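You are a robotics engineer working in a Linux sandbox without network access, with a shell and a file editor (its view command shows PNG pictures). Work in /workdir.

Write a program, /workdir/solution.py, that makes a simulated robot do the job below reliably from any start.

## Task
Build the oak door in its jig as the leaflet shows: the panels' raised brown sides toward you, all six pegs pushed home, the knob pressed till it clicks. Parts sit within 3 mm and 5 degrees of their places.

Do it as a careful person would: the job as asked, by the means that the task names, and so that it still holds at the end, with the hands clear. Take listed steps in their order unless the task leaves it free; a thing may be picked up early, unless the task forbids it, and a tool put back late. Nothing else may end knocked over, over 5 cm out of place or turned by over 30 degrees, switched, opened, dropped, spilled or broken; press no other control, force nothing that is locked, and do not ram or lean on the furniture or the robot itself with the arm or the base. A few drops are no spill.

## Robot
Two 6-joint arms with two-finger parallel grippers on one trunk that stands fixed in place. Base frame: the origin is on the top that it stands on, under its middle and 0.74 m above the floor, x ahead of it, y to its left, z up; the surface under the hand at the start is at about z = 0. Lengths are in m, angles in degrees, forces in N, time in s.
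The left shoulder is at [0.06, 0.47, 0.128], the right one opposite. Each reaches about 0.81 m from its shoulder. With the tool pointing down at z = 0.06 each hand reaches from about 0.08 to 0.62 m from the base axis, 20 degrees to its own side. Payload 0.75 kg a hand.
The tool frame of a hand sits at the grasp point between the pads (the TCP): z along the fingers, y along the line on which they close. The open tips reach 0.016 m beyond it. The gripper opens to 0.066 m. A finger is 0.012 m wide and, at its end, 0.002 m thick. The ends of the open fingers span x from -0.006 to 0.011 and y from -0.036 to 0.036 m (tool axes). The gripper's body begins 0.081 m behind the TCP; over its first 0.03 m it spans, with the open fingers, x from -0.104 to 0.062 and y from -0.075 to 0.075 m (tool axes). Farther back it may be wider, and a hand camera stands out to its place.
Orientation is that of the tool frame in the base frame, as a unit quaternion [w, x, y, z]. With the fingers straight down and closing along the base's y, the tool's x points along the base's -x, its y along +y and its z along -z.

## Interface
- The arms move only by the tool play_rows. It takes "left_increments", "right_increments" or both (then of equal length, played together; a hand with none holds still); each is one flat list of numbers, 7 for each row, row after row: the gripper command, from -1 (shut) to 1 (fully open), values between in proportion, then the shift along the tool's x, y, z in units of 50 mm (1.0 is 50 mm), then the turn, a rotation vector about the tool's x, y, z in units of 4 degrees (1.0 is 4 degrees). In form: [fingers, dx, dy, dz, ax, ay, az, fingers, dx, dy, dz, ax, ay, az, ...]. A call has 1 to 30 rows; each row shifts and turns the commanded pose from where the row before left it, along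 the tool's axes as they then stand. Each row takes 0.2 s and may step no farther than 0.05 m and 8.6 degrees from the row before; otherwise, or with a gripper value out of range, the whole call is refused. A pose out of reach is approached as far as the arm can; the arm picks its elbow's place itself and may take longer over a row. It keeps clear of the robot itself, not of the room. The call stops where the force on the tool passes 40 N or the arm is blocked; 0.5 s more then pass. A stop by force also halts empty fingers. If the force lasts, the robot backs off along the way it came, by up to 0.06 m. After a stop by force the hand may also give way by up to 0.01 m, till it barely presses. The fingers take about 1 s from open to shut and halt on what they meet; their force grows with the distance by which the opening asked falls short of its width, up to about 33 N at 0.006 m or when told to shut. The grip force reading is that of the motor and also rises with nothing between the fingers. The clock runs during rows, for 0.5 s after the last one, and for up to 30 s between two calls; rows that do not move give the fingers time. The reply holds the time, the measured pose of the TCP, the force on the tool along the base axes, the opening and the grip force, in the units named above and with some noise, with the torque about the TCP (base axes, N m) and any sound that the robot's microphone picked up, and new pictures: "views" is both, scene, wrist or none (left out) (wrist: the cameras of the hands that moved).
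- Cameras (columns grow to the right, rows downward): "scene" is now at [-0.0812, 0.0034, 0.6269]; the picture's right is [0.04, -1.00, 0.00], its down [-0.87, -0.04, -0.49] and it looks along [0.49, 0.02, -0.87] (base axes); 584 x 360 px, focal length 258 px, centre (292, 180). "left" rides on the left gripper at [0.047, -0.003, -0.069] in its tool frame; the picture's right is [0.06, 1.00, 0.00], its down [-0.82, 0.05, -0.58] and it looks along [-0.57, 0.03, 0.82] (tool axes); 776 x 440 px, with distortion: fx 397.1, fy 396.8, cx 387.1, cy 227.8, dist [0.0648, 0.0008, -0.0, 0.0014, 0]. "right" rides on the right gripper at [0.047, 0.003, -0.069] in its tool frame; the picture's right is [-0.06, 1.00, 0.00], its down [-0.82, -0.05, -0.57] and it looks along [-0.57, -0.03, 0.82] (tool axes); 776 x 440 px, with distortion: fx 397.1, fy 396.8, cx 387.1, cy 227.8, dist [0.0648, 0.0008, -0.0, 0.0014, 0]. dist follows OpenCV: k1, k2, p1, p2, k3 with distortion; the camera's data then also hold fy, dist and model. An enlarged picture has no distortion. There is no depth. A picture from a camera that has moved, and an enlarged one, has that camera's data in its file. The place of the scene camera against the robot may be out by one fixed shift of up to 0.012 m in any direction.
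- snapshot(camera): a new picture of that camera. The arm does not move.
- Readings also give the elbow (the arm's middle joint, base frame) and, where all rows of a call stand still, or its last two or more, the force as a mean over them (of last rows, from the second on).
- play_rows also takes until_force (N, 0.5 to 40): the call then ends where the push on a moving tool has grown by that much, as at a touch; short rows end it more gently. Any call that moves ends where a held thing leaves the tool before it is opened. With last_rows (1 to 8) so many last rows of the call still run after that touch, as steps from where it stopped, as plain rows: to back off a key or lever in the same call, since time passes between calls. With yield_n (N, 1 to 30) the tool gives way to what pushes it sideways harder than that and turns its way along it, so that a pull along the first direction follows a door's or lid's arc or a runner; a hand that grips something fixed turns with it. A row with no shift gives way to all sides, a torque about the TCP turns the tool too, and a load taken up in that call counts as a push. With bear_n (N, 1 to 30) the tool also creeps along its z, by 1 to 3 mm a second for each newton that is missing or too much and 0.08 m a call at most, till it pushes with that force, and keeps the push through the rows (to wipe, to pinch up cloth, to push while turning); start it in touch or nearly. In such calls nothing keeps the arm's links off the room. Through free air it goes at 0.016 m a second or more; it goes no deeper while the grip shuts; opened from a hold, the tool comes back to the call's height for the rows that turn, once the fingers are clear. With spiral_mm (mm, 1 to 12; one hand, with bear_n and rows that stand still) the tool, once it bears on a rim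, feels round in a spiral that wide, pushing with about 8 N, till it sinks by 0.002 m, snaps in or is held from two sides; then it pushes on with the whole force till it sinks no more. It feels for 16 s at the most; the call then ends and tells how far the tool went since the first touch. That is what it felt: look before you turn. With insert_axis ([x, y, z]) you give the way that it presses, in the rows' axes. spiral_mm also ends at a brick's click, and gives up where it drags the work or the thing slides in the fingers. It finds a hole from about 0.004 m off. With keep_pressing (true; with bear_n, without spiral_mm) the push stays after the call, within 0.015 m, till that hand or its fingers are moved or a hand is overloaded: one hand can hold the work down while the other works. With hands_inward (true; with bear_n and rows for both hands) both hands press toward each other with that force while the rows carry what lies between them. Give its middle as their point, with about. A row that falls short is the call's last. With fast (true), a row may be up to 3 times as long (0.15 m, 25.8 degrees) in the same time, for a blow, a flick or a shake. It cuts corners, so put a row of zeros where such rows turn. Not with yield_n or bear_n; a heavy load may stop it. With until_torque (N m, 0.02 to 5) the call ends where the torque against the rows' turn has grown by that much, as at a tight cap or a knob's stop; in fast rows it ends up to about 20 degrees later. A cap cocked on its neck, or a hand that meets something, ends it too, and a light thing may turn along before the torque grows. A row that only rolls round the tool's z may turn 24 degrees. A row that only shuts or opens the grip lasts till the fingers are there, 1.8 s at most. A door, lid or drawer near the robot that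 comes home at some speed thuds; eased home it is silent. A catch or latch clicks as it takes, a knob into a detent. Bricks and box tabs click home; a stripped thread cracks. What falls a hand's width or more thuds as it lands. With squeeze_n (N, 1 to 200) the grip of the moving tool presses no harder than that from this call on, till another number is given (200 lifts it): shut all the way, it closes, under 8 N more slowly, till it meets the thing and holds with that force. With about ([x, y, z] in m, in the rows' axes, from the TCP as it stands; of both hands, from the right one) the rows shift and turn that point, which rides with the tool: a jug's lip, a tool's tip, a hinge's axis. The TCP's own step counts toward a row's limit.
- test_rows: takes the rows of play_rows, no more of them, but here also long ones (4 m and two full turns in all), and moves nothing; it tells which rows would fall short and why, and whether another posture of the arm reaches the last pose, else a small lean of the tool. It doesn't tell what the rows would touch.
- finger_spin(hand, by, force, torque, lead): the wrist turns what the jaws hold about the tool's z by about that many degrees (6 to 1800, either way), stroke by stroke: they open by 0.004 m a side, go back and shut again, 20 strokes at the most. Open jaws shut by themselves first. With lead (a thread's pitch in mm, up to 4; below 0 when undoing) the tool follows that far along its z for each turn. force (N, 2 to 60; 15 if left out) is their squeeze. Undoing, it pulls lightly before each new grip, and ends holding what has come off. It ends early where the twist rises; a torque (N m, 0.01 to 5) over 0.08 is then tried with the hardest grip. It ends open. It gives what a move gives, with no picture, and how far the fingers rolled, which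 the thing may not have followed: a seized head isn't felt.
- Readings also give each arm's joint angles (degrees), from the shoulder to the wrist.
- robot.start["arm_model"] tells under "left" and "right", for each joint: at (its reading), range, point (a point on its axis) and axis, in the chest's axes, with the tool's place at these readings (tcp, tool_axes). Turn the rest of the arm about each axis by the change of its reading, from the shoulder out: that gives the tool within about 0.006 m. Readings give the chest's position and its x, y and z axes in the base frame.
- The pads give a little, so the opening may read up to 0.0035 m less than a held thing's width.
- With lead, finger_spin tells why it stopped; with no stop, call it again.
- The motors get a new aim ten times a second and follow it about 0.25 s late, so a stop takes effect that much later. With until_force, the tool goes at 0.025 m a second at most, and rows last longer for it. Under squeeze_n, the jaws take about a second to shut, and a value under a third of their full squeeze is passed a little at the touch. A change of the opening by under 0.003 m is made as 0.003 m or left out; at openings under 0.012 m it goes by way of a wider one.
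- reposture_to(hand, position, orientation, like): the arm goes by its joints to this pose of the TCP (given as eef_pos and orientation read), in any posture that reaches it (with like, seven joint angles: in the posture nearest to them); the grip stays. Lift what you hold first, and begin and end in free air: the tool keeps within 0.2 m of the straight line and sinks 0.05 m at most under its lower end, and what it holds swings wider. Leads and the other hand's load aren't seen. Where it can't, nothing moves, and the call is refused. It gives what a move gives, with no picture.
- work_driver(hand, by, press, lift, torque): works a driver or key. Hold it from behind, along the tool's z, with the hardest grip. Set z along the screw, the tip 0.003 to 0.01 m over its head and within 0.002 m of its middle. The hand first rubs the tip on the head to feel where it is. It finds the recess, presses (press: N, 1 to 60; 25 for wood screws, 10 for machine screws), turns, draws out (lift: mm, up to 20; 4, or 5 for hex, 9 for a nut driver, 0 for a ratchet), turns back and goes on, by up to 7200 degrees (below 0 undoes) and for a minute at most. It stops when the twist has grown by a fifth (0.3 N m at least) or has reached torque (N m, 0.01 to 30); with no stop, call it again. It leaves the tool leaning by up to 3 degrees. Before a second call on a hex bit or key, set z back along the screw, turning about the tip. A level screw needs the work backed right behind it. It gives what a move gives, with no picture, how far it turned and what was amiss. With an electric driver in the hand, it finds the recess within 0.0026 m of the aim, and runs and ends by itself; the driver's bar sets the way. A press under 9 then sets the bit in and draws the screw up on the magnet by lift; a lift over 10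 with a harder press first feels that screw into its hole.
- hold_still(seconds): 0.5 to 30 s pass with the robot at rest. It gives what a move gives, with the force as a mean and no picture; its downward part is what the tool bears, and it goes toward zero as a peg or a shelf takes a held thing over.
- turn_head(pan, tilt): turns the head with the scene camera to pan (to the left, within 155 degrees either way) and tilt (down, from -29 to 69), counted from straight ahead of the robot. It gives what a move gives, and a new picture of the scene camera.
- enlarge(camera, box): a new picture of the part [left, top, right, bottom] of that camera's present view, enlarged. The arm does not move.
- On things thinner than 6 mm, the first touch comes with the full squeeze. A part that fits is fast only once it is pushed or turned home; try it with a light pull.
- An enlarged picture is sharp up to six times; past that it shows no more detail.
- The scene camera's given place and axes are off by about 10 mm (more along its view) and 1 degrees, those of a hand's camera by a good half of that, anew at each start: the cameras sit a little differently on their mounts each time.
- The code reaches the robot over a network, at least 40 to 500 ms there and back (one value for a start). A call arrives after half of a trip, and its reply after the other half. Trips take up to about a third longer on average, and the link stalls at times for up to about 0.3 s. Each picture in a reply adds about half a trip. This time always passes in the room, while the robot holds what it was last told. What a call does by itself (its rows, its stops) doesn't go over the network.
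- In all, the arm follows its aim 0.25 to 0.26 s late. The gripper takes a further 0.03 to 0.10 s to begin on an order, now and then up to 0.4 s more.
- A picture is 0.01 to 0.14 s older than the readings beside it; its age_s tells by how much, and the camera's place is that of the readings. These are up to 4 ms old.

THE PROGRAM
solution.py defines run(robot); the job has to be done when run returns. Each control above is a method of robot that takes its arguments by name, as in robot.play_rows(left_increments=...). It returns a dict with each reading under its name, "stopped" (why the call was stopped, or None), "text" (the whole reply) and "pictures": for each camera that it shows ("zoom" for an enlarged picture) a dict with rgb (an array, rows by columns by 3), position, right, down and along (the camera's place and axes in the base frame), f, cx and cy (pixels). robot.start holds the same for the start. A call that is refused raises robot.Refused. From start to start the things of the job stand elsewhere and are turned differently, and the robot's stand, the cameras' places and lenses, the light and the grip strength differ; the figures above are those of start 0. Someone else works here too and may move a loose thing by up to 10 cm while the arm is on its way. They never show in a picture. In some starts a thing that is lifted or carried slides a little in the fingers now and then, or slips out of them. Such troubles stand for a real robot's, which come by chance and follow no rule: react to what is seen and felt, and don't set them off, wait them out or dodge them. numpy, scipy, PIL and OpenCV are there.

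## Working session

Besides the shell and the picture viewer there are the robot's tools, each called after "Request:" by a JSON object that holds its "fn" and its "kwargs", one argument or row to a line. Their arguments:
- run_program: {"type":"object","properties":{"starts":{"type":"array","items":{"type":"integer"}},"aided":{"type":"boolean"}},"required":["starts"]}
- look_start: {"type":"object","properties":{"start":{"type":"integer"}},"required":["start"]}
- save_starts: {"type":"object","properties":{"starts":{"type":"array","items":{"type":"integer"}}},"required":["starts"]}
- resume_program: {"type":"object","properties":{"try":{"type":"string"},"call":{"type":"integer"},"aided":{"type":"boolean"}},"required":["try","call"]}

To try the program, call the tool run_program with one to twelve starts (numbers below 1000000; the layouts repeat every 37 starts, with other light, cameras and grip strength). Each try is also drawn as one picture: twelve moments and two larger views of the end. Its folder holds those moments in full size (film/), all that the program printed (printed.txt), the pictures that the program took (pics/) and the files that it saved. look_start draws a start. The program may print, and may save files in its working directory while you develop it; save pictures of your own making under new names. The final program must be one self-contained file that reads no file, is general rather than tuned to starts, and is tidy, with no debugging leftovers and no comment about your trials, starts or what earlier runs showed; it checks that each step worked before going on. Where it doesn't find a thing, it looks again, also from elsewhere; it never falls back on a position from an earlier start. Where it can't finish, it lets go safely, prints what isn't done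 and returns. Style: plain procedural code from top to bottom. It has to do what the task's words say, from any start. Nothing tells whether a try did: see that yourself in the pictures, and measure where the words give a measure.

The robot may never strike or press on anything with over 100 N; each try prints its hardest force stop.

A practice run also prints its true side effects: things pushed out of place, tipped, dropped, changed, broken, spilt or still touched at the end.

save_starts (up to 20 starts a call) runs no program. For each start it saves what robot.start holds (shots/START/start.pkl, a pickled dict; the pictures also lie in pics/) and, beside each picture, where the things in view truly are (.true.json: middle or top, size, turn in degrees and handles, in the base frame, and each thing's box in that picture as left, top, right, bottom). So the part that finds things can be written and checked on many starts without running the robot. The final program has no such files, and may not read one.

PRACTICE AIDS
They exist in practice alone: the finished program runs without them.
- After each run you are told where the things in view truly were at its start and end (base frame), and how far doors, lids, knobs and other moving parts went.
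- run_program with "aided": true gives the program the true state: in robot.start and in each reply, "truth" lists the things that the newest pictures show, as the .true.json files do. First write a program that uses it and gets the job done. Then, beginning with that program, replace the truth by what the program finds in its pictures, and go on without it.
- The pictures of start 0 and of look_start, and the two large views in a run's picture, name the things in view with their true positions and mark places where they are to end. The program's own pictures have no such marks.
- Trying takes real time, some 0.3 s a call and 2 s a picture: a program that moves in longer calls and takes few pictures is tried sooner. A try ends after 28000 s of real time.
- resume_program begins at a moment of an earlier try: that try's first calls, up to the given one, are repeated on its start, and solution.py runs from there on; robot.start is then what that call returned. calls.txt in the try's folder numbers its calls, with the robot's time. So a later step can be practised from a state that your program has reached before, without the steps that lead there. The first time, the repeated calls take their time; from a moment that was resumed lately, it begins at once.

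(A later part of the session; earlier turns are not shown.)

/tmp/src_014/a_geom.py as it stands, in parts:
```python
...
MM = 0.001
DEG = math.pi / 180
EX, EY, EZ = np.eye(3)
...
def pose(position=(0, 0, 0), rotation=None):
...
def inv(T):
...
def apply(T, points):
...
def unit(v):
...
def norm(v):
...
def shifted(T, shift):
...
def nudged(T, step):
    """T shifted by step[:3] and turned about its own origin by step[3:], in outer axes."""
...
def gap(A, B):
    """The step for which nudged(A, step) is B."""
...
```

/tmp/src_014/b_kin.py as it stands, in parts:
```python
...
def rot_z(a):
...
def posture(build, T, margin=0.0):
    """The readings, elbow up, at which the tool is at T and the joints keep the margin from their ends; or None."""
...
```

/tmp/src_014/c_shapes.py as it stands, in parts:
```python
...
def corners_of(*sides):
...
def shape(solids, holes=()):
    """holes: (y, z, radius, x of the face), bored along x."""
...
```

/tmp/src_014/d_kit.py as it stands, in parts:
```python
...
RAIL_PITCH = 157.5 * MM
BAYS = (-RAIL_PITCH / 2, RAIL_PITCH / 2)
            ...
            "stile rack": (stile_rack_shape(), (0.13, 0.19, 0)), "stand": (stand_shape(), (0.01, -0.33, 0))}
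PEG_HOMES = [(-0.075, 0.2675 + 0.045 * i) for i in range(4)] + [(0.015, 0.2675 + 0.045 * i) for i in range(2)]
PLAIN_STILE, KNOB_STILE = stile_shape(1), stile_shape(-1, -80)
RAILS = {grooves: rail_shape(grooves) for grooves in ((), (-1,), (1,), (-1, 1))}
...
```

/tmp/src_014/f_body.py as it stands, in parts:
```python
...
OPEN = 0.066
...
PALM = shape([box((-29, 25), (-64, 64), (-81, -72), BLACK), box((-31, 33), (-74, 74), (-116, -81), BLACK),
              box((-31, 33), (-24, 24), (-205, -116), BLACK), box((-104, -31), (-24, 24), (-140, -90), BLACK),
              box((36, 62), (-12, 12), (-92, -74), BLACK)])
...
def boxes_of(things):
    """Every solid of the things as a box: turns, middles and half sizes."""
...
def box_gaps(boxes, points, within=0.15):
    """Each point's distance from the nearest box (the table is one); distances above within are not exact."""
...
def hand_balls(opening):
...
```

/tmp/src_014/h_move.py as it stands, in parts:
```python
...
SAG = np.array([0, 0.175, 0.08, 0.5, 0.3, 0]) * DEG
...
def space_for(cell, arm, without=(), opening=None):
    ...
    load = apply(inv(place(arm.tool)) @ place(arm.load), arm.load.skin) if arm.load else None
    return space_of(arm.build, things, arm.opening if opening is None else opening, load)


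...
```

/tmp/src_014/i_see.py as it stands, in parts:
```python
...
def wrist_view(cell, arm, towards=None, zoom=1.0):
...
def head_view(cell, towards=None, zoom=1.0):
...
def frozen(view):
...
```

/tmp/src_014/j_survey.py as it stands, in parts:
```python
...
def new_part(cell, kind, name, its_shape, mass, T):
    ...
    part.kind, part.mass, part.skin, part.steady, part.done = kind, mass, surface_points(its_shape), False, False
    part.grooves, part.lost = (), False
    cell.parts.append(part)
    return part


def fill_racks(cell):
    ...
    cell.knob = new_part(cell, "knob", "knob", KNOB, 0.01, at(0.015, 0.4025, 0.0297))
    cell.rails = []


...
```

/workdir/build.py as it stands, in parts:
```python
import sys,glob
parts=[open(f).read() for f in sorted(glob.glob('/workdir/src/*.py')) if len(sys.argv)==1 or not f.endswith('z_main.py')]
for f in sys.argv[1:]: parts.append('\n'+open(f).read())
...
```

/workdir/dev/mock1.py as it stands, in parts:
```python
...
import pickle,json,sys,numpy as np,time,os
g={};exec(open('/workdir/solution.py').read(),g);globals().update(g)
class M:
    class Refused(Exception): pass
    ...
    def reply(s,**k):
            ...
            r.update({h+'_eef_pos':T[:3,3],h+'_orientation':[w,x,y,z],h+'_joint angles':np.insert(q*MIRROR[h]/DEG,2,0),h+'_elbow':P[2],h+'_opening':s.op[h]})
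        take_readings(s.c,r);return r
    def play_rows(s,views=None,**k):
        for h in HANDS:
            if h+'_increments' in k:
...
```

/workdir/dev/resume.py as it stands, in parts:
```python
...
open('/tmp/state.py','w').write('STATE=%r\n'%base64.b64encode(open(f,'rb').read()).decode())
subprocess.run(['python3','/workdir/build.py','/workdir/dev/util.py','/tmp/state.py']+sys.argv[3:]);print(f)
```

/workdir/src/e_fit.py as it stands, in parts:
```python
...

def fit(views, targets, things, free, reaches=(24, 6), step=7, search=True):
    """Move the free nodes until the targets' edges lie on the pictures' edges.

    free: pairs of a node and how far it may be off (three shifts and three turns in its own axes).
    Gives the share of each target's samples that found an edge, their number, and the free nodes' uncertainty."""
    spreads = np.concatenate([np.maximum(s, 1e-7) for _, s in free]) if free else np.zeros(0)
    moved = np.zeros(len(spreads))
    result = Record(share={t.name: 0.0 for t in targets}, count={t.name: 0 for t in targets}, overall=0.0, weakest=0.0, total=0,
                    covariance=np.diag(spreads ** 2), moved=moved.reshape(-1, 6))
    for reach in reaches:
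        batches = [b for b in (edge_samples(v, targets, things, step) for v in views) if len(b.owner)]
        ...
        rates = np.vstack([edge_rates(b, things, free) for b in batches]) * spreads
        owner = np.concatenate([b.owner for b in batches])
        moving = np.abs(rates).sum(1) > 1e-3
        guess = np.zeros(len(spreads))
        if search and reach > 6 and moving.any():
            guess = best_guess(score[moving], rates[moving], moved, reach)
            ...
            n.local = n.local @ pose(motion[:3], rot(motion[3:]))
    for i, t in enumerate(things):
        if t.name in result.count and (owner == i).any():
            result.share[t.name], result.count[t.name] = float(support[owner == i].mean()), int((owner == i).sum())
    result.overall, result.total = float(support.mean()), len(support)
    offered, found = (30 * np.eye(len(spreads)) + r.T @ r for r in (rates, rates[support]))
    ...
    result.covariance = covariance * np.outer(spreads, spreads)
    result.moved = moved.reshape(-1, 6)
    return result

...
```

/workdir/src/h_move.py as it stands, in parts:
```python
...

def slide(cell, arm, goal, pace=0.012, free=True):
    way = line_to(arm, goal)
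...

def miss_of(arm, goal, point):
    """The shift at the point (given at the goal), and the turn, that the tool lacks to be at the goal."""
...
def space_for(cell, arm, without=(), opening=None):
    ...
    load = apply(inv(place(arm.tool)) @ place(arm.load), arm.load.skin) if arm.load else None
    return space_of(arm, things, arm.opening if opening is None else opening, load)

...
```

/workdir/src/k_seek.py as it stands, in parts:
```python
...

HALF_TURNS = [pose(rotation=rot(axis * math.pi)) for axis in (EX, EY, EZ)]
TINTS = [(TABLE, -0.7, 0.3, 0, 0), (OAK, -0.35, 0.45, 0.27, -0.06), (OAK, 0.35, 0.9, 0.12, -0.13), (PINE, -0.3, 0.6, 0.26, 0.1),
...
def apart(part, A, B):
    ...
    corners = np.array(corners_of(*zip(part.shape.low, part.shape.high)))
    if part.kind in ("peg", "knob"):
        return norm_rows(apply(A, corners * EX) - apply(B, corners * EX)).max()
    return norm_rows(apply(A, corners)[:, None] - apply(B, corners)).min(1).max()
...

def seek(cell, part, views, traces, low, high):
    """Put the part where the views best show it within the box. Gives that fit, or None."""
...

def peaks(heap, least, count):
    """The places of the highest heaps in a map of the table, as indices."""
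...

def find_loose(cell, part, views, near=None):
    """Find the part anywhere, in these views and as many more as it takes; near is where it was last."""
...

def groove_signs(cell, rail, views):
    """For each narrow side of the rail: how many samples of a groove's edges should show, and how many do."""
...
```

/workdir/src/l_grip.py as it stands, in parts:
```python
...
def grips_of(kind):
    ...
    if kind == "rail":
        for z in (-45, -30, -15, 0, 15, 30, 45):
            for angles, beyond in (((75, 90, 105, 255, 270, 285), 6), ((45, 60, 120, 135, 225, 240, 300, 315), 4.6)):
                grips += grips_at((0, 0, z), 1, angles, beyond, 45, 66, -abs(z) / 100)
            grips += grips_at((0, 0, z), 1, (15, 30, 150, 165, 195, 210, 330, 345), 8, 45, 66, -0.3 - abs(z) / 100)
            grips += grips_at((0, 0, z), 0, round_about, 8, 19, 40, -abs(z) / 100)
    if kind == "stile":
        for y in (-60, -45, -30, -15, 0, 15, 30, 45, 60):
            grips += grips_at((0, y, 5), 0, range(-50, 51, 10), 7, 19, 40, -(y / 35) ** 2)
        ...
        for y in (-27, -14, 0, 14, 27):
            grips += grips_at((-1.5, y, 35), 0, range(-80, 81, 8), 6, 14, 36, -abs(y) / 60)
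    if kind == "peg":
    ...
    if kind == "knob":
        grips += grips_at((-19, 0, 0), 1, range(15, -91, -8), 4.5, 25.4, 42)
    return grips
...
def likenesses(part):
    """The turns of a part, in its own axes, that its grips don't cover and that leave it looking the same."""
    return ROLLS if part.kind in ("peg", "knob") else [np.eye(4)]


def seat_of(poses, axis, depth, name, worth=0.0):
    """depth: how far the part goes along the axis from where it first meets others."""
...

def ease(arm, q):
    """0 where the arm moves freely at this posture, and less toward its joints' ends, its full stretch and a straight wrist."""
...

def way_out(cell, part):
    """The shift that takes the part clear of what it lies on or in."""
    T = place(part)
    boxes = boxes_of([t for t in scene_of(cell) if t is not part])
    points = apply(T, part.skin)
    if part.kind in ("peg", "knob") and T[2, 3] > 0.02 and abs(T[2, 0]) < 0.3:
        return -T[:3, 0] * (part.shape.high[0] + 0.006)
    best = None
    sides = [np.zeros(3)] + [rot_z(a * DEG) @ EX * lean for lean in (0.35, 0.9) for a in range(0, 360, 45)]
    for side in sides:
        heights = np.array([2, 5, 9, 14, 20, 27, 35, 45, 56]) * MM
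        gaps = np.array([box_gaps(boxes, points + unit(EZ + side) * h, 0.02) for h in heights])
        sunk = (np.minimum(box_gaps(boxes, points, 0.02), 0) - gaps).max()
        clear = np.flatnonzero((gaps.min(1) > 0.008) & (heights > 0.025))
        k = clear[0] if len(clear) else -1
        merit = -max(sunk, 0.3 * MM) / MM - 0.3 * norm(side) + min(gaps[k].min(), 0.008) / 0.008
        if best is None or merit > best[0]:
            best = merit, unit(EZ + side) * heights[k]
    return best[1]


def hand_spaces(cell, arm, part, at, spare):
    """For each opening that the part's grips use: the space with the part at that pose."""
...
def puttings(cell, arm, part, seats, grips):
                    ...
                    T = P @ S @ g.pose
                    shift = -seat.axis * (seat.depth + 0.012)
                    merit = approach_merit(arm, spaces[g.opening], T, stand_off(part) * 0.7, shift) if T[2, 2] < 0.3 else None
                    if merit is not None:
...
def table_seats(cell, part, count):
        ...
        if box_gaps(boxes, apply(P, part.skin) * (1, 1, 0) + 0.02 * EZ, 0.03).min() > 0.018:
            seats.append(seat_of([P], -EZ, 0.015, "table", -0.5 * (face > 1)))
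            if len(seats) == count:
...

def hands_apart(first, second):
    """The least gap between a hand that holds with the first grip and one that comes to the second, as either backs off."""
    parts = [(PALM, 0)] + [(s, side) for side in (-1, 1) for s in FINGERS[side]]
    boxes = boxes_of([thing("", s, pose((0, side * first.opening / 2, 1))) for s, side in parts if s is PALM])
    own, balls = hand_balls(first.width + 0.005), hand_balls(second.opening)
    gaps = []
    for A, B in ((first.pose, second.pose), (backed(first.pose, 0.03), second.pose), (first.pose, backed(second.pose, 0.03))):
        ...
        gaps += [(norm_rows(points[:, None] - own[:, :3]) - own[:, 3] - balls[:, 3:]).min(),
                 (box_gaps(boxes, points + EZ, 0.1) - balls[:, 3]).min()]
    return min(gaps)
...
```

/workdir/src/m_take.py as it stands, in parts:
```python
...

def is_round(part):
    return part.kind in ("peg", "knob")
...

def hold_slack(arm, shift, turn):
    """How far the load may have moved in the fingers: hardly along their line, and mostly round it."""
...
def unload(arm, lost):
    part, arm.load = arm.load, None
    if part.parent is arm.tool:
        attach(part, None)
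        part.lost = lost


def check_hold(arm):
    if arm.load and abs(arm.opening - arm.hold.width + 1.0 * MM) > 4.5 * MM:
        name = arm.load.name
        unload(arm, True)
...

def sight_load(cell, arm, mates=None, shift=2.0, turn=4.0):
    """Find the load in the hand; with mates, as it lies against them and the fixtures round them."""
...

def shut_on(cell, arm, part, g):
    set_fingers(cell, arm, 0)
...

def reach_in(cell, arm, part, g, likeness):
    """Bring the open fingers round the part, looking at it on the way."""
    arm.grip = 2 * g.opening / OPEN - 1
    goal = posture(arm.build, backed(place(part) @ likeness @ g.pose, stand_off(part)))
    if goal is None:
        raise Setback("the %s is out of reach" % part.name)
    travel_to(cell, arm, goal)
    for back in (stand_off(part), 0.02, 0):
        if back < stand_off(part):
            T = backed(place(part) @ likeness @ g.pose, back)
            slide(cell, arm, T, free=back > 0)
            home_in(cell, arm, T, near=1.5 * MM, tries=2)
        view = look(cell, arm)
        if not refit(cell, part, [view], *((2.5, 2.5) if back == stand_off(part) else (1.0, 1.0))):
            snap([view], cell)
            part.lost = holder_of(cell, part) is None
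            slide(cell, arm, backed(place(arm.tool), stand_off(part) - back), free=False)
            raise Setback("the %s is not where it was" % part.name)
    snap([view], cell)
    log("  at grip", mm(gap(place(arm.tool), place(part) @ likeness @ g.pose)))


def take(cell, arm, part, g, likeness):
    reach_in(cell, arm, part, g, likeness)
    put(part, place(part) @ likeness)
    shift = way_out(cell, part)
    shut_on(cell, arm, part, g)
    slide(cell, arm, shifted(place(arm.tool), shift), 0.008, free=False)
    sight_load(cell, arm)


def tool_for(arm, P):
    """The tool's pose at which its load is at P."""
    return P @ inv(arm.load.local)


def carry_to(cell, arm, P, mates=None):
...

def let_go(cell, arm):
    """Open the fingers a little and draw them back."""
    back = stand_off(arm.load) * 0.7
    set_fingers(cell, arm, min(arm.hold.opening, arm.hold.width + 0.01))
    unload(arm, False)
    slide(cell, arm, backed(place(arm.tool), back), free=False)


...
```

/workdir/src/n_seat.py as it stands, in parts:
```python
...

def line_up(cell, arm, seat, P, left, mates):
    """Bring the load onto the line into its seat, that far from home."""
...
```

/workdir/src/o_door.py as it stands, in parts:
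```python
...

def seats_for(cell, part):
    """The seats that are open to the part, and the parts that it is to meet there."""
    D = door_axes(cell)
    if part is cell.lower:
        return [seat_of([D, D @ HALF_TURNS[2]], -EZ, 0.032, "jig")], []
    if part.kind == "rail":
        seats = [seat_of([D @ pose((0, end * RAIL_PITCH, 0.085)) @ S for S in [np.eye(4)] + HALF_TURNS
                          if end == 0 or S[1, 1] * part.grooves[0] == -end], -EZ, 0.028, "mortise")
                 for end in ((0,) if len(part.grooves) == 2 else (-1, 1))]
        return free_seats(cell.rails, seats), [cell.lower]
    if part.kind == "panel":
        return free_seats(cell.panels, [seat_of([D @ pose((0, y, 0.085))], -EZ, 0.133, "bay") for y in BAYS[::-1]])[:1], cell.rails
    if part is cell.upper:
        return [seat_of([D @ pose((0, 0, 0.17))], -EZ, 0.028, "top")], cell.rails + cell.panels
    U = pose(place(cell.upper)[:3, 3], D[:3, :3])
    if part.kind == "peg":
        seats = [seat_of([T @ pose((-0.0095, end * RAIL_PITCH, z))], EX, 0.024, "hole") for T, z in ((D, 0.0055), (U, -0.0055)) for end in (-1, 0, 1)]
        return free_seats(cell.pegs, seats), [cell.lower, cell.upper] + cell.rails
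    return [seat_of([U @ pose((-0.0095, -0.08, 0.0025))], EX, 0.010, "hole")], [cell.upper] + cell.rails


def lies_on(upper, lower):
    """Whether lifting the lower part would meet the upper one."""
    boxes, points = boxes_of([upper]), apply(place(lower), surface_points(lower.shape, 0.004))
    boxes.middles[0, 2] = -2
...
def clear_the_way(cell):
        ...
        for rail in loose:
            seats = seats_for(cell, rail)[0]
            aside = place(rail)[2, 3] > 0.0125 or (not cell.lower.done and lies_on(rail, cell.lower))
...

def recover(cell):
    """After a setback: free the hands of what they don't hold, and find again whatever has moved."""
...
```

```bash
cd /workdir && python3 - <<'E'
def sub(f,a,b,n=1):
    s=open('src/'+f).read(); assert s.count(a)==n,(f,a,s.count(a))
    open('src/'+f,'w').write(s.replace(a,b))
def between(f,a,b,new):
    s=open('src/'+f).read();i=s.index(a);j=s.index(b,i) if b else len(s)
    open('src/'+f,'w').write(s[:i]+new+s[j:])
sub('e_fit.py','''    Gives the share of each target's samples that found an edge, their number, and the free nodes' uncertainty."""''',
'''    Gives the number of samples, the share that found an edge (overall, and of those that tell of the motion which is
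    least borne out) and the free nodes' uncertainty."""''')
between('e_fit.py','    spreads = np.concatenate([np.maximum','    for reach in reaches','''    spreads = np.concatenate([np.maximum(s, 1e-7) for _, s in free])
    moved = np.zeros(len(spreads))
    result = Record(total=0, overall=0.0, weakest=0.0, covariance=np.diag(spreads ** 2))
''')
sub('e_fit.py','''        owner = np.concatenate([b.owner for b in batches])
''','')
between('e_fit.py','    for i, t in enumerate(things):\n        if t.name in result.count','    result.overall, result.total','')
sub('e_fit.py','''    result.moved = moved.reshape(-1, 6)
''','')
sub('e_fit.py','step=7, search=True)','step=7)');sub('e_fit.py','if search and reach > 6','if reach > 6')
# ---- slide with via
between('h_move.py','def slide(','def miss_of(','''def slide(cell, arm, goal, pace=0.012, free=True, via=None):
    legs = [line_to(arm, goal)] if via is None else [line_to(arm, via), line_to(arm, goal, via)]
    if None in legs:
        raise Setback("the %s arm can't move straight there" % arm.hand)
    follow(cell, arm, sum(legs, []), pace, free)


''')
# ---- grips
between('l_grip.py','        for z in (-45, -30','    if kind == "stile"','''        for z in (-45, -30, -15, 0, 15, 30, 45):
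            worth = -(z / 36) ** 2
            for angles, beyond in (((75, 90, 105, 255, 270, 285), 6), ((45, 60, 120, 135, 225, 240, 300, 315), 4.6)):
                grips += grips_at((0, 0, z), 1, angles, beyond, 45, 66, worth)
            grips += grips_at((0, 0, z), 1, (15, 30, 150, 165, 195, 210, 330, 345), 8, 45, 66, worth - 0.3)
            grips += grips_at((0, 0, z), 0, round_about, 8, 19, 40, worth)
''')
sub('l_grip.py','grips_at((-1.5, y, 35), 0, range(-80, 81, 8), 6, 14, 36,','grips_at((-1.9, y, 35), 0, range(-80, 81, 8), 6, 14.2, 36,')
sub('l_grip.py','grips_at((-19, 0, 0), 1, range(15, -91, -8), 4.5, 25.4, 42)','grips_at((-17.8, 0, 0), 1, range(15, -91, -8), 4.5, 26.2, 42)')
between('l_grip.py','def seat_of(','def ease(','''def seat_of(name, poses, axis, stages, worth=0.0, mates=()):
    """stages: how far (mm) before home the part is clear of all, first meets its mates, and is safely caught by them."""
    clear, depth, caught = np.array(stages) * MM
    return Record(name=name, poses=poses, axis=axis, clear=clear, depth=depth, caught=caught, worth=worth, mates=list(mates))


''')
between('l_grip.py','def way_out(','def hand_spaces(','''def way_out(cell, part):
    """The shift that takes the part clear of what it lies on or in."""
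    T = place(part)
    boxes = boxes_of([t for t in scene_of(cell) if t is not part])
    if is_round(part) and box_gaps(boxes, apply(T, np.outer(np.arange(2, 12) * MM, EX)), 0.02).min() < -1.5 * MM:
        return -T[:3, 0] * (part.shape.high[0] + 0.006)
    points, best = apply(T, part.skin), None
    for side in [np.zeros(3)] + [rot_z(a * DEG) @ EX * lean for lean in (0.35, 0.9) for a in range(0, 360, 45)]:
        heights = np.r_[2, 5, 9, 14, 20, 27, 35, 45, 56, np.arange(70, 70 if side.any() else 190, 15)] * MM
        gaps = np.array([box_gaps(boxes, points + unit(EZ + side) * h, 0.02) for h in heights])
        clear = np.flatnonzero((gaps.min(1) > 0.008) & (heights > 0.025))
        k = clear[0] if len(clear) else 8
        sunk = (np.minimum(box_gaps(boxes, points, 0.02), 0) - gaps[:k + 1]).max()
        merit = -max(sunk, 0.3 * MM) / MM - 0.3 * norm(side) + min(gaps[k].min(), 0.008) / 0.008 - heights[k] / 0.2
        if best is None or merit > best[0]:
            best = merit, unit(EZ + side) * heights[k]
    return best[1]


''')
sub('l_grip.py','''    return ROLLS if part.kind in ("peg", "knob") else [np.eye(4)]''','''    return ROLLS if is_round(part) else [np.eye(4)]''')
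sub('l_grip.py','space_of(arm.build, things','space_of(arm, things',2)
sub('l_grip.py','''                    shift = -seat.axis * (seat.depth + 0.012)
''','''                    shift = -seat.axis * seat.clear
''')
sub('l_grip.py','seat_of([P], -EZ, 0.015, "table", -0.5 * (face > 1))','seat_of("table", [P], -EZ, (27, 0, 0), -0.5 * (face > 1))')
between('l_grip.py','def hands_apart(','    gaps = []','''def hands_apart(first, second):
    """The least gap between a hand that holds with the first grip and one that comes to the second, as either backs off."""
    palm = boxes_of([thing("palm", PALM, pose(EZ))])
    own, balls = hand_balls(first.width + 0.005), hand_balls(second.opening)
''')
sub('l_grip.py','(box_gaps(boxes, points + EZ, 0.1)','(box_gaps(palm, points + EZ, 0.1)')
# ---- parts
sub('j_survey.py','''    part.grooves, part.lost = (), False
    cell.parts.append(part)
    return part
''','''    part.grooves, part.lost, part.rest, part.seat, part.home = (), False, np.array(T), None, None
    cell.parts.append(part)
    return part


def is_round(part):
    return part.kind in ("peg", "knob")
''')
sub('j_survey.py','''    cell.rails = []
''','')
sub('d_kit.py','PEG_HOMES = [(-0.075, 0.2675 + 0.045 * i) for i in range(4)] + [(0.015, 0.2675 + 0.045 * i) for i in range(2)]',
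 'PEG_HOMES = [(0.015, 0.2675 + 0.045 * i) for i in range(2)] + [(-0.075, 0.2675 + 0.045 * i) for i in range(4)]')
sub('k_seek.py','''    if part.kind in ("peg", "knob"):
        return norm_rows''','''    if is_round(part):
        return norm_rows''')
between('k_seek.py','def seek(','def peaks(','''def judge(cell, part, T, views, traces):
    """Fit the part from that pose on. Gives the fit, with the pose and how well edges and colours bear it out."""
    extent = part.shape.high - part.shape.low
    spread = np.array([0, 8, 8]) if is_round(part) else np.where(extent == extent.max(), 10, 3)
    put(part, T)
    chosen = best_views(part, scene_of(cell), views, 4)
    fit(chosen, [part], scene_of(cell), [(part, slack(3, spread))], (14, 8), 4 if is_round(part) else 9)
    result = fit(chosen, [part], scene_of(cell), [(part, slack(2, spread / 2))], (4,), 3 if is_round(part) else 6)
    against, fresh, _ = trace_values(traces, apply(place(part), part.skin * 0.9))
    result.pose, result.views = place(part), len(chosen)
    result.merit = (result.overall * min(1, result.total / (50 if is_round(part) else 150)) - against.mean()
                    - max(0, 0.6 - (fresh > 0).mean()))
    return result


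def seek(cell, part, views, traces, spot):
    """The best fit of the part round that spot of the table, or None."""
    others = [t for t in scene_of(cell) if t is not part]
    poses = likely_poses(part, traces, others, spot - 0.04, spot + (0.04, 0.04, 0.1), 7)
    best = max((judge(cell, part, T, views, traces) for T, _ in poses), key=lambda r: r.merit, default=None)
    if best and part.kind in ("stile", "panel"):
        best = max([best] + [judge(cell, part, best.pose @ S, views, traces) for S in HALF_TURNS], key=lambda r: r.merit)
    return best


''')
between('k_seek.py','def find_loose(','def groove_signs(','''def find_loose(cell, part, views, near=None, guesses=()):
    """Find the part anywhere, in these views and as many more as it takes. near: where it was last; guesses: likely poses."""
    looked = []
    for _ in range(14):
        traces = [traces_in(v, [t for t in scene_of(cell) if t is not part], part.kind) for v in views]
        spots, hidden = trace_spots(cell, part, traces)
        if near is not None:
            spots.sort(key=lambda spot: norm((spot - near)[:2]) > 0.2)
            hidden.sort(key=lambda spot: norm((spot - near)[:2]))
        doubtful = []
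        for T, spot in [(T, T[:3, 3]) for T in guesses] + [(None, spot) for spot in spots]:
            result = seek(cell, part, views, traces, spot) if T is None else judge(cell, part, T, views, traces)
            log("seek", part.name, spot / MM, result and (result.pose[:3, 3] / MM).round(), result and (round(result.merit, 2), round(result.weakest, 2), result.total, result.views))
            if result and result.merit > (0.5 if is_round(part) else 0.62) and result.views >= 2:
                put(part, result.pose)
                return True
            doubtful.append((result.merit if result else -1, len(doubtful), spot))
        put(part, NOWHERE)
        doubtful = [d for d in sorted(doubtful, reverse=True) if sum(norm(d[2] - p) < 0.05 for p in looked) < 1 + (d[0] > 0.3)]
        hidden = [spot for spot in hidden if all(norm(spot - p) > 0.05 for p in looked)]
        places = [d[2] for d in doubtful if d[0] > 0.1] + hidden[:1] + [d[2] for d in doubtful]
        if not places:
            break
        looked.append(places[0])
        views += look_round(cell, places[0] + np.array(corners_of((-0.04, 0, 0.04), (-0.04, 0, 0.04), [0.002])), views, 2)
    return False


''')
sub('k_seek.py','''HALF_TURNS = [''','''NOWHERE = pose((0, 0, -1))
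HALF_TURNS = [''')
# ---- taking
between('m_take.py','def is_round(','def hold_slack(','''def fit_part(cell, part, views, spread):
    """Fit the part near where it is thought to be. Gives how well the views then bear it out, from 0 to 1."""
    size = norm(part.shape.high - part.shape.low)
    before = part.local
    spread = spread * ((1, 1, 1, 0, 1, 1) if is_round(part) else 1)
    swing = spread[:3].max() + spread[3:].max() * min(size, 0.12) / 4
    reach = int(np.clip(max(2 * swing * v.f / norm(place(v.camera)[:3, 3] - place(part)[:3, 3]) for v in views), 8, 70))
    result = fit(views, [part], scene_of(cell), [(part, spread)], (reach, 20, 8, 4) if reach > 36 else (reach, 8, 4),
                 3 if is_round(part) else 6)
    log("  fit", part.name, round(result.overall, 2), round(result.weakest, 2), result.total, mm(gap(before, part.local)), "sd", mm(np.sqrt(np.diag(result.covariance))))
    return min(result.overall, 0.35 + result.weakest) if result.total >= 20 else 0.0


def locate(cell, part, views, close, wide):
    """Fit the part within the close spread and, where that doesn't convince, the wide one. Unless made out, it stays put."""
    before = part.local
    best = fit_part(cell, part, views, close), part.local
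    if best[0] < (0.5 if is_round(part) else 0.6):
        part.local = before
        fit_part(cell, part, views, wide)
        second = fit_part(cell, part, views, close), part.local
        best = second if second[0] > best[0] + 0.08 else best
    part.local = best[1] if best[0] > 0.42 else before
    return best[0] > 0.42


def refit(cell, part, views, shift, turn):
    """Locate a resting part, which is least likely to be off in height."""
    upright = np.abs(place(part)[2, :3]) > 0.9
    return locate(cell, part, views, *[slack(np.where(upright, shift / 3, shift) * k, turn * k) for k in (1, 2.5)])


''')
between('m_take.py','def sight_load(','def shut_on(','''def head_zoom(part):
    return {"stile": 2.0, "rail": 3.3, "panel": 3.0}.get(part.kind, 6.0)


def sight_load(cell, arm, mates=None, shift=2.0, turn=4.0, nose=None):
    """Find the load in the hand; with mates, as it lies against them and the fixtures, and most closely at its nose."""
    check_hold(arm)
    part, views = arm.load, [look(cell, arm)]
    if not is_round(part):
        views.append(head_look(cell, place(part)[:3, 3] - 0.04 * EZ, head_zoom(part)) if nose is None
                     else head_look(cell, nose, 1.5 * head_zoom(part)))
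    seen = locate(cell, part, views, hold_slack(arm, shift, turn), hold_slack(arm, 7, 14))
    if seen and mates is not None:
        W = arm.wrist.local
        free = [(arm.wrist, slack(0.6, 0.15)), (part, hold_slack(arm, 0.8, 1.5))]
        fit(views, [part] + mates + cell.fixtures, scene_of(cell), free, (5, 4), 5)
        T = place(part)
        log("  wrist", mm(gap(W, arm.wrist.local)))
        arm.wrist.local = W
        put(part, T)
    snap(views, cell)
    return seen


''')
between('m_take.py','def reach_in(','def tool_for(','''def reach_in(cell, arm, part, g, likeness):
    """Bring the open fingers round the part, looking at it on the way."""
    arm.grip, expected = 2 * g.opening / OPEN - 1, place(part)
    goal = posture(arm.build, backed(expected @ likeness @ g.pose, stand_off(part)))
    if goal is None:
        raise Setback("the %s is out of reach" % part.name)
    travel_to(cell, arm, goal)
    for back in (stand_off(part), 0.02, 0):
        if back < stand_off(part):
            T = backed(place(part) @ likeness @ g.pose, back)
            slide(cell, arm, T, free=back > 0)
            home_in(cell, arm, T, apply(T, TIP), miss_weights(0.04), 1.5 * MM, 2)
        view = look(cell, arm)
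        seen = refit(cell, part, [view], *((2.5, 2.5) if back == stand_off(part) else (1.0, 1.0)))
        astray = norm(gap(place(arm.tool), backed(place(part) @ likeness @ g.pose, back))[:3]) > (0.012 if back else 0.004)
        if astray or not seen:
            snap([view], cell)
            part.lost = not seen and holder_of(cell, part) is None
            arm.barred += [arm.q] * (apart(part, expected, place(part)) < 0.005)
            slide(cell, arm, backed(place(arm.tool), stand_off(part) - back), free=False)
            raise Setback("the fingers don't find the %s where it was" % part.name)
    snap([view], cell)
    log("  at grip", mm(gap(place(arm.tool), place(part) @ likeness @ g.pose)))


def take(cell, arm, part, g, likeness):
    part.rest = place(part)
    reach_in(cell, arm, part, g, likeness)
    put(part, place(part) @ likeness)
    shift = way_out(cell, part)
    shut_on(cell, arm, part, g)
    slide(cell, arm, shifted(place(arm.tool), shift), 0.008, free=False)
    sight_load(cell, arm)


''')
sub('m_take.py','''def let_go(cell, arm):
    """Open the fingers a little and draw them back."""
    back = stand_off(arm.load) * 0.7
    set_fingers(cell, arm, min(arm.hold.opening, arm.hold.width + 0.01))
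    unload(arm, False)
    slide(cell, arm, backed(place(arm.tool), back), free=False)
''','''def let_go(cell, arm, part):
    """Open the fingers a little and draw them back."""
    set_fingers(cell, arm, min(arm.hold.opening, arm.hold.width + 0.01))
    unload(arm, False)
    slide(cell, arm, backed(place(arm.tool), stand_off(part) * 0.7), free=False)
''')
sub('m_take.py','''    if part.parent is arm.tool:
        attach(part, None)
        part.lost = lost''','''    if part and part.parent is arm.tool:
        attach(part, None)
        part.lost, part.rest = lost, part.rest if lost else place(part)''')
sub('m_take.py','''    let_go(cell, arm)
    put(part, P)''','''    let_go(cell, arm, part)
    put(part, P)''')
between('n_seat.py','def line_up(',None,'''def most_left(part, seat, P):
    """The way that the part's farthest point has left to go."""
    return float(((apply(P, part.skin) - apply(place(part), part.skin)) @ seat.axis).max())


def seat_weights(part, seat):
    return miss_weights({"stile": 0.12, "panel": 0.06}.get(part.kind, 0.04), seat.axis)


def line_up(cell, arm, seat, P, left):
    """Bring the load onto the line into its seat, that far from home."""
    part, start = arm.load, shifted(P, -seat.axis * left)
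    nose, farther = nose_of(part, start, seat.axis), way_left(part, seat, P) - left
    via = tool_for(arm, shifted(start, -seat.axis * (farther - 0.003))) if farther > 0.006 else None
    slide(cell, arm, tool_for(arm, start), 0.008, via is not None, via)
    sight_load(cell, arm, seat.mates, 1.0, 2.0, nose)
    if left > seat.depth:
        home_in(cell, arm, tool_for(arm, start), nose, seat_weights(part, seat), 0.8 * MM, 3)
    log(" lined up", mm(gap(start, place(arm.load))))


def sink(cell, arm, seat, P):
    """Step the load toward home till it is there, or two steps in a row hardly gain."""
    part, boost = arm.load, None
    for _ in range(40):
        left = way_left(part, seat, P)
        step = min(0.004 if seat.depth - left < 0.012 else 0.011 if part.kind == "panel" else 0.006, left + 0.002)
        aim = shifted(P, seat.axis * (step - left))
        q = step_toward(arm, tool_for(arm, aim), nose_of(part, aim, seat.axis), seat_weights(part, seat))
        short = follow(cell, arm, [q], 0.006, False, 0.0 if boost is None else boost)
        check_hold(arm)
        gain = left - way_left(part, seat, P)
        log(" sink", (left - gain) / MM, mm(gap(P, place(part))), "F", arm.force)
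        if left - gain < 0.5 * MM or (gain < 0.3 * step and (boost is not None or left - gain < 2.5 * MM)):
            break
        boost = np.clip(short, -0.7 * DEG, 0.7 * DEG) if gain < 0.3 * step else None
    relax(cell, arm)


def seated_fit(cell, part, views):
    """Look how a part that is let go lies in its seat. Gives the way that it has left to go, or None."""
    seat, P = part.seat, part.home
    along = np.abs(seat.axis @ P[:3, :3]) > 0.9
    best, released = (0.42, None), place(part)
    for T in [P] + ([released, nudged(P, gap(P, released) / 2)] if most_left(part, seat, P) > 3 * MM else []):
        put(part, T)
        share = fit_part(cell, part, views, slack(np.where(along, 2.5, 0.8), 1.2))
        if share > best[0]:
            best = share, place(part)
    put(part, released if best[1] is None else best[1])
    snap(views, cell)
    log(" seated", part.name, best[0], mm(gap(P, place(part))))
    return None if best[1] is None else most_left(part, seat, P)


def seat_views(cell, arm, part):
    return [look(cell, arm), head_look(cell, part.home[:3, 3], head_zoom(part))]


def ease_home(cell, arm, seat, P):
    """Lower a part that slides home; where it binds, loosen the fingers so that its own weight sets it right."""
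    part, g = arm.load, arm.hold
    left = hover = seat.depth + (4 if part.kind == "panel" else 2.5) * MM
    asides = iter((0, 0, 2, -2, 0, 4, -4, 0))
    for attempt in range(8):
        if left == hover:
            aim = shifted(P, P[:3, 0] * next(asides) * MM)
        line_up(cell, arm, seat, aim, left)
        sink(cell, arm, seat, aim)
        sight_load(cell, arm, seat.mates, 1.5, 3.0)
        left = most_left(part, seat, P)
        off = norm(np.cross(nose_of(part, place(part), seat.axis) - nose_of(part, P, seat.axis), seat.axis))
        log(" stopped", left / MM, off / MM)
        if left < seat.caught and off < 5 * MM:
            set_fingers(cell, arm, g.width + 0.003)
            unload(arm, False)
            left = seated_fit(cell, part, seat_views(cell, arm, part))
            if left is None or left < 2 * MM:
                return
            shut_on(cell, arm, part, g)
        left = hover if left > seat.depth - 0.012 or attempt % 3 == 2 else left + 0.006
    raise Setback("the %s won't go home" % part.name)


def left_in_hole(cell, arm, seat, P):
    """The way that a peg or the knob has left into its hole, with the door as it now leans."""
    stile, views = seat.mates[0], [wrist_view(cell, arm)]
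    upright = place(stile)
    lean = slack((6 if stile is cell.upper else 1.5, 0.5, 0.3), (0.1, 1.5, 0.8))
    moved = place(stile) @ inv(upright) if locate(cell, stile, views, lean, 2 * lean) else np.eye(4)
    locate(cell, arm.load, views, hold_slack(arm, 1.5, 3), hold_slack(arm, 5, 10))
    snap(views, cell)
    put(stile, upright)
    log(" in hole", mm(gap(moved @ P, place(arm.load))), "lean", mm(gap(P, moved @ P)))
    return way_left(arm.load, seat, moved @ P)


def push_home(cell, arm, seat, P):
    """Push a peg into its hole till its head bears on the stile, and the knob till it clicks."""
    part, clicks = arm.load, cell.clicks
    for up, aside in ((0, 0), (0, 0), (1, 0), (-1, 0), (0, 1), (0, -1)):
        aim = shifted(P, (0, aside * 1.5 * MM, up * 1.5 * MM))
        line_up(cell, arm, seat, aim, seat.depth + 2.5 * MM)
        sink(cell, arm, seat, aim)
        if left_in_hole(cell, arm, seat, P) > seat.caught:
            continue
        for forces in ((8, 13, 18), (22, 26, 30)):
            for force in forces:
                if cell.clicks == clicks or part.kind == "peg":
                    here = shifted(aim, -seat.axis * way_left(part, seat, P))
                    push(cell, arm, tool_for(arm, here), here[:3, 3], seat.axis * force)
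                    log(" push", force, mm(gap(P, place(part))), "F", arm.force)
            relax(cell, arm)
            check_hold(arm)
            if left_in_hole(cell, arm, seat, P) < 1.5 * MM and (part.kind == "peg" or cell.clicks > clicks):
                if way_left(part, seat, P) < -3 * MM:
                    slide(cell, arm, tool_for(arm, shifted(P, seat.axis * 2 * MM)), 0.004, free=False)
                return
    raise Setback("the %s won't go into its hole" % part.name)


def enter_seat(cell, arm, seat, P):
    """Take the load to its seat, put it home and let go; failing that, draw it out again."""
    part = arm.load
    part.seat, part.home = seat, P
    carry_to(cell, arm, shifted(P, -seat.axis * seat.clear), seat.mates)
    try:
        (push_home if is_round(part) else ease_home)(cell, arm, seat, P)
    except Setback:
        check_hold(arm)
        if arm.load:
            slide(cell, arm, shifted(place(arm.tool), -seat.axis * (seat.clear - way_left(part, seat, P))), 0.008, free=False)
        raise
    let_go(cell, arm, part)
    left = seated_fit(cell, part, seat_views(cell, arm, part))
    part.done = part.steady = left is not None and left < 2.5 * MM
    if not part.done:
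        part.lost = left is None
        raise Setback("the %s is not home" % part.name)


def seat_part(cell, part, seats):
    for _ in range(4):
        park_free_arms(cell)
        if part.lost:
            raise Setback("the %s has moved" % part.name)
        plan = best_plan(cell, part, seats)
        if plan is None:
            break
        arm = carry_out(cell, part, plan)
        if arm:
            return enter_seat(cell, arm, plan.put.seat, plan.put.pose)
    raise Setback("no hand can bring the %s to its place" % part.name)
''')
between('o_door.py','def seats_for(','def lies_on(','''def seats_for(cell, part):
    """The seats that are open to the part."""
    D = door_axes(cell)
    if part is cell.lower:
        return [seat_of("jig", [D, D @ HALF_TURNS[2]], -EZ, (44, 32, 24))]
    if part.kind == "rail":
        seats = [seat_of("mortise", [D @ pose((0, end * RAIL_PITCH, 0.085)) @ S for S in [np.eye(4)] + HALF_TURNS
                                     if end == 0 or S[1, 1] * part.grooves[0] == -end], -EZ, (40, 28, 21.5), mates=[cell.lower])
                 for end in ((0,) if len(part.grooves) == 2 else (-1, 1))]
        return free_seats(cell.rails, seats)
    if part.kind == "panel":
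        seats = [seat_of("bay", [D @ pose((0, y, 0.085))], -EZ, (175, 133, 30), mates=cell.rails) for y in BAYS[::-1]]
        return free_seats(cell.panels, seats)[:1]
    if part is cell.upper:
        return [seat_of("top", [D @ pose((0, 0, 0.17))], -EZ, (40, 28, 21.5), mates=cell.rails + cell.panels)]
    U = pose(place(cell.upper)[:3, 3], D[:3, :3])
    if part.kind == "peg":
        seats = [seat_of("hole", [T @ pose((-0.0095, end * RAIL_PITCH, z))], EX, (36, 24, 21), worth, [stile] + cell.rails)
                 for T, z, stile, worth in ((D, 0.0055, cell.lower, 1.2), (U, -0.0055, cell.upper, 0.0)) for end in (-1, 0, 1)]
        return free_seats(cell.pegs, seats)
    return [seat_of("hole", [U @ pose((-0.0095, -0.08, 0.0025))], EX, (23, 11, 14), mates=[cell.upper] + cell.rails)]


''')
sub('o_door.py','seats = seats_for(cell, rail)[0]','seats = seats_for(cell, rail)')
between('o_door.py','def recover(',None,'''def steps_of(cell):
    return [[cell.lower], cell.rails, cell.panels, [cell.upper], cell.pegs, [cell.knob]]


def next_part(cell):
    held = [arm.load for arm in cell.arms.values() if arm.load]
    for group in steps_of(cell):
        waiting = [part for part in group if not part.done]
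        if waiting:
            return next((part for part in waiting if any(part is h for h in held)), waiting[0])
    return None


def built_in(cell, part):
    """Whether a later part holds this one in its seat."""
    later = {"rail": [cell.upper], "panel": [cell.upper], "stile": cell.rails if part is cell.lower else cell.pegs}
    return any(p.done for p in later.get(part.kind, []))


def check_seats(cell):
    """Look whether the seated parts that could come out are still home, from the head and if need be from close by."""
    for part in [p for p in cell.parts if p.done and not built_in(cell, p)]:
        before, views = place(part), [head_look(cell, part.home[:3, 3], head_zoom(part))]
        left = seated_fit(cell, part, views)
        put(part, before)
        if left is None or left > 2.5 * MM:
            part.steady = False
            left = seated_fit(cell, part, [frozen(views[0])] + look_round(cell, apply(before, part.skin), [], 2))
            part.done = part.steady = left is not None and left < 2.5 * MM
            part.lost, part.rest = left is None, before
            park_free_arms(cell)


def check_loose(cell, views):
    """Look whether the parts that wait their turn are still where they were."""
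    for part in [p for p in cell.parts if not (p.done or p.lost or is_round(p) or holder_of(cell, p))]:
        before, chosen = place(part), best_views(part, scene_of(cell), views, 2)
        if chosen and (not refit(cell, part, chosen, 1.5, 1.5) or apart(part, before, place(part)) > 0.005):
            part.lost, part.rest = True, place(part)
        put(part, before)


def recover(cell):
    """After a setback: free the hands of what they don't hold, and find again whatever has moved."""
    for arm in cell.arms.values():
        if arm.load:
            set_fingers(cell, arm, 0)
            if not holds(arm):
                unload(arm, True)
        if arm.load is None and arm.opening < 0.01:
            set_fingers(cell, arm, 0.025)
    nearby = {part.name: place(part)[:3, 3] for part in cell.parts}
    for part in cell.parts:
        if part.lost:
            put(part, NOWHERE)
    park_free_arms(cell)
    check_seats(cell)
    views = [frozen(v) for v in table_views(cell)]
    check_loose(cell, views)
    lost = [part for part in cell.parts if part.lost]
    for part in lost:
        put(part, NOWHERE)
    for part in lost:
        if not find_loose(cell, part, views, nearby[part.name], [part.rest] + ([part.home] if part.seat else [])):
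            raise Setback("the %s is nowhere to be seen" % part.name)
        part.lost = cell.cleared = False
    rails = [part for part in lost if part.kind == "rail"]
    if rails:
        read_grooves(cell, rails, views)
''')
sub('m_take.py','''def check_hold(arm):
    if arm.load and abs(arm.opening - arm.hold.width + 1.0 * MM) > 4.5 * MM:
''','''def holds(arm):
    return abs(arm.opening - arm.hold.width + 1.0 * MM) < 4.5 * MM


def check_hold(arm):
    if arm.load and not holds(arm):
''')
open('src/z_main.py','w').write('''

# ---------------------------------------------------------------- the job

def survey(cell):
    """Find the kit, learn the arms' errors on it, and find the parts."""
    for arm in cell.arms.values():
        draw_back(cell, arm)
    for pan, tilt in ((0, 56), (0, 50), (0, 62), (12, 56), (-12, 56)):
        cell.head = node(camera_pose(cell.robot.turn_head(pan=pan, tilt=tilt)["pictures"]["scene"]))
        overview = head_view(cell)
        found, views = find_kit(cell, overview)
        if found:
            break
    else:
        raise Setback("the jig is nowhere to be seen")
    find_leaflet(cell, overview, views)
    fill_racks(cell)
    log("kit", cell.kit.local[:3, 3] / MM, "leaflet", cell.leaflet.local[:3, 3] / MM)
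    views = [frozen(v) for v in views]
    for arm in cell.arms.values():
        views += calibrate(cell, arm)
        park(cell, arm)
    for part in cell.parts:
        chosen = best_views(part, scene_of(cell), views, 5)
        seen = chosen and refit(cell, part, chosen, 6 if part.kind == "stile" else 1.5, 1)
        part.lost = part.kind == "stile" and not seen
    for k in range(3):
        cell.rails.append(new_part(cell, "rail", "rail %d" % (k + 1), RAILS[()], 0.07, NOWHERE))
        cell.rails[-1].lost = True
    find_lost(cell, views, {})


def build_door(cell):
    """Seat the parts in their order. After a setback, look what has happened and go on from there."""
    setbacks, checked = 0, False
    while setbacks < 7 and not (checked and next_part(cell) is None):
        try:
            if setbacks or any(part.lost for part in cell.parts):
                recover(cell)
            part, checked = next_part(cell), False
            if part is None:
                park_free_arms(cell)
                check_seats(cell)
                checked = True
                continue
            if not cell.cleared and (part is cell.lower or part.kind == "rail"):
                clear_the_way(cell)
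                cell.cleared = True
            seat_part(cell, part, seats_for(cell, part))
            setbacks = 0
            for arm in cell.arms.values():
                arm.barred.clear()
        except Setback as setback:
            log("SETBACK", setback)
            print("Setback:", setback)
            setbacks += 1


def empty_hand(cell, arm):
    """Lay down what the hand still holds, and draw the arm back."""
    if arm.load:
        part = arm.load
        plan = table_plan(cell, part, *direct_plans(cell, part, []))
        if plan:
            lay_down(cell, arm, plan.put.pose)
        else:
            lowest = apply(place(part), part.skin)[:, 2].min()
            slide(cell, arm, shifted(place(arm.tool), -lowest * EZ), 0.006, free=False)
            let_go(cell, arm, part)
    park(cell, arm)


def run(robot):
    cell = new_cell(robot)
    try:
        survey(cell)
        build_door(cell)
    except Setback as setback:
        print("Setback:", setback)
    for arm in cell.arms.values():
        try:
            empty_hand(cell, arm)
        except Setback as setback:
            print("Setback:", setback)
    undone = [part.name for part in cell.parts if not part.done] if cell.parts else ["the whole door"]
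    print("Not done: " + ", ".join(undone) if undone else "The door is built.")
''')
between('o_door.py','    lost = [part for part in cell.parts if part.lost]',None,'''    find_lost(cell, views, nearby)
''')
sub('o_door.py','''def recover(cell):''','''def find_lost(cell, views, nearby):
    """Find each part whose place isn't known; nearby tells by their names where they were last."""
    lost = [part for part in cell.parts if part.lost]
    for part in lost:
        put(part, NOWHERE)
    for part in lost:
        guesses = [T for T in (part.rest, part.home) if T is not None and T[2, 3] > 0]
        part.lost = not find_loose(cell, part, views, nearby.get(part.name), guesses)
        part.grooves, cell.cleared = (), False
    rails = [rail for rail in cell.rails if not rail.grooves and not rail.lost]
    if any(part.lost for part in lost):
        raise Setback("the %s is nowhere to be seen" % next(part.name for part in lost if part.lost))
    if rails:
        read_grooves(cell, rails, views)


def recover(cell):''')
sub('o_door.py','''    rails = [rail for rail in cell.rails if not rail.grooves and not rail.lost]
    if any(part.lost for part in lost):
        raise Setback("the %s is nowhere to be seen" % next(part.name for part in lost if part.lost))
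''','''    if any(part.lost for part in lost):
        raise Setback("the %s is nowhere to be seen" % next(part.name for part in lost if part.lost))
    rails = [rail for rail in cell.rails if not rail.grooves]
''')
sub('o_door.py','''    nearby = {part.name: place(part)[:3, 3] for part in cell.parts}
''','''    nearby = {part.name: place(part)[:3, 3] for part in cell.parts if place(part)[2, 3] > -0.5}
''')
open('dev/exp1.py','w').write('''_seat_part=seat_part
def seat_part(cell,part,seats):
    _seat_part(cell,part,seats);checkpoint(cell,part.name.replace(' ',''))
_survey=survey
def survey(cell):
    if 'STATE' in globals():
        r=cell.robot;vars(cell).update(vars(restore(r,STATE)));log('restored')
    else: _survey(cell);checkpoint(cell,'start')
_recover=recover
def recover(cell):
    checkpoint(cell,'setback');_recover(cell)
_run=run
def run(robot):
    try: _run(Counted(robot));log('END')
    except Exception: log('CRASH',traceback.format_exc()[-900:])
''')
s=open('build.py').read().replace(" if len(sys.argv)==1 or not f.endswith('z_main.py')","");open('build.py','w').write(s)
E
python3 build.py dev/util.py dev/exp1.py && ./py 570 dev/mock1.py 24 | tail -20 | cut -c1-200
```

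```text
Setback: the plain stile won't go home
Setback: the plain stile won't go home
Setback: the plain stile won't go home
Setback: the plain stile won't go home
Setback: the plain stile won't go home
Not done: plain stile, knob stile, panel 1, panel 2, peg 1, peg 2, peg 3, peg 4, peg 5, peg 6, knob, rail 1, rail 2, rail 3
24 482 729 177
769/693   fit plain stile 0.89 0.71 539 [0 -0 0 0.1 -0.2 -0.1] sd [0.1 0.3 0.1 0.1 0.3 0]
769/693   wrist [0.1 -0 -0 0 0 0]
772/697  lined up [0.4 -0.2 3.5 -0.4 -0.1 -0]
773/699  sink 37.57 [0.4 -0.2 37.6 -0.4 -0.1 -0] F [-0.2 -1 0.8]
774/700  sink 37.11 [0.4 -0.2 37.1 -0.4 -0.1 -0] F [-0.2 -1 0.8]
777/701   fit plain stile 0.87 0.66 435 [0 0 -0 -0.2 0.1 0.1] sd [0.1 0.3 0.1 0.1 0.3 0]
777/701   wrist [0.1 0.1 0.1 0 0 0]
777/701  stopped 42.76 0.72
778/702 SETBACK the plain stile won't go home
782/711   fit plain stile 0.86 0.65 404 [-0.1 0 0.2 -0.1 -0.1 0.1] sd [0.1 0.3 0.1 0.1 0.3 0]
787/719   fit plain stile 0.79 0.46 266 [1 -0.1 2.2 -0.6 -0.4 -0] sd [0.2 0.6 0.5 0.2 0.5 0.1]
789/729 END
```

```bash
cd /workdir && python3 - <<'E'
s=open('dev/mock1.py').read()
s=s.replace("globals().update(g)\n","globals().update(g);SAG*=0;GIVE*=0\n",1)
s=s.replace("        take_readings(s.c,r);return r","        take_readings(s.c,r)\n        if norm(place(s.c.knob)[:3,3]-apply(s.c.kit.local,(-.0095,-.08,.207)))<.003 and s.c.knob.parent: r['text']='heard: click'\n        return r")
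open('dev/mock1.py','w').write(s)
E
./py 575 dev/mock1.py 24 | tail -12 | cut -c1-200; grep -c . /tmp/m/log.txt; grep "SETB\|PLAN" /tmp/m/log.txt | cut -c1-130
```

```text
586/897   fit peg 3 1.0 1.0 28 [0.5 -0.1 0 -0 0 -0] sd [0.7 0.3 0.8 0 1.2 1.1]
586/897  seated peg 3 1.0 [0.5 -0.1 0 -0 0 -0]
587/897   fit peg 4 1.0 1.0 38 [0.1 0.1 -0 0 -0 -0.1] sd [0.6 0.3 0.8 0 1.2 1.1]
587/897  seated peg 4 1.0 [0.1 0.1 -0 0 -0 -0.1]
588/897   fit peg 5 1.0 1.0 32 [1.5 0.3 0.2 -0 0.1 -0] sd [0.8 0.3 0.8 0 1.2 1.1]
588/897  seated peg 5 1.0 [1.5 0.3 0.2 -0 0.1 -0]
589/897   fit peg 6 1.0 1.0 42 [-0.5 0.3 -0.2 -0 0 -0] sd [0.7 0.4 0.7 0 1.2 1]
589/897  seated peg 6 1.0 [-0.5 0.3 -0.2 -0 0 -0]
590/897   fit knob 0.73 0.5 73 [0.5 -0.1 0.1 -0 -0 -0.5] sd [0.7 0.7 0.3 0 0.8 1.1]
590/897  seated knob 0.73 [0.5 -0.1 0.1 -0 -0 -0.5]
590/897 END

456
44/90 PLAN rail 2 right table False 2.61 grip 1 [0 0 15] tool z [0 0 -1]
66/129 PLAN plain stile left jig False 3.25 grip 0 [0 0 5] tool z [0 -0.34 -0.94]
105/179 PLAN rail 1 right mortise False 4.1 grip 1 [0 0 0] tool z [1 0 -0]
144/233 PLAN rail 2 left mortise False 4.0 grip 1 [0 0 0] tool z [1 0 -0]
182/285 PLAN rail 3 right mortise False 4.02 grip 1 [0 0 0] tool z [1 0 -0]
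219/339 PLAN panel 1 right bay False 1.81 grip 0 [-1.9 -27 35] tool z [-0 0.64 -0.77]
265/411 PLAN panel 2 right bay False 3.25 grip 0 [-1.9 0 35] tool z [-0 0.53 -0.85]
309/472 PLAN knob stile left top False 3.25 grip 0 [0 0 5] tool z [0 -0.5 -0.87]
345/515 PLAN peg 1 left hole False 3.99 grip 1 [-10 0 0] tool z [0.66 0 -0.75]
379/563 PLAN peg 2 left hole False 3.01 grip 1 [-10 0 0] tool z [0.29 0 -0.96]
413/614 PLAN peg 3 left hole False 4.34 grip 1 [-10 0 0] tool z [0.84 0 -0.54]
448/668 PLAN peg 4 left hole False 3.64 grip 1 [-10 0 0] tool z [0.55 -0.42 -0.73]
482/725 PLAN peg 5 left hole False 2.82 grip 1 [-10 0 0] tool z [0.29 -0.25 -0.92]
518/782 PLAN peg 6 left hole False 2.33 grip 1 [-10 0 0] tool z [0.29 -0.68 -0.68]
553/840 PLAN knob left hole False 2.45 grip 1 [-17.8 0 0] tool z [0.66 -0.75 -0]
```

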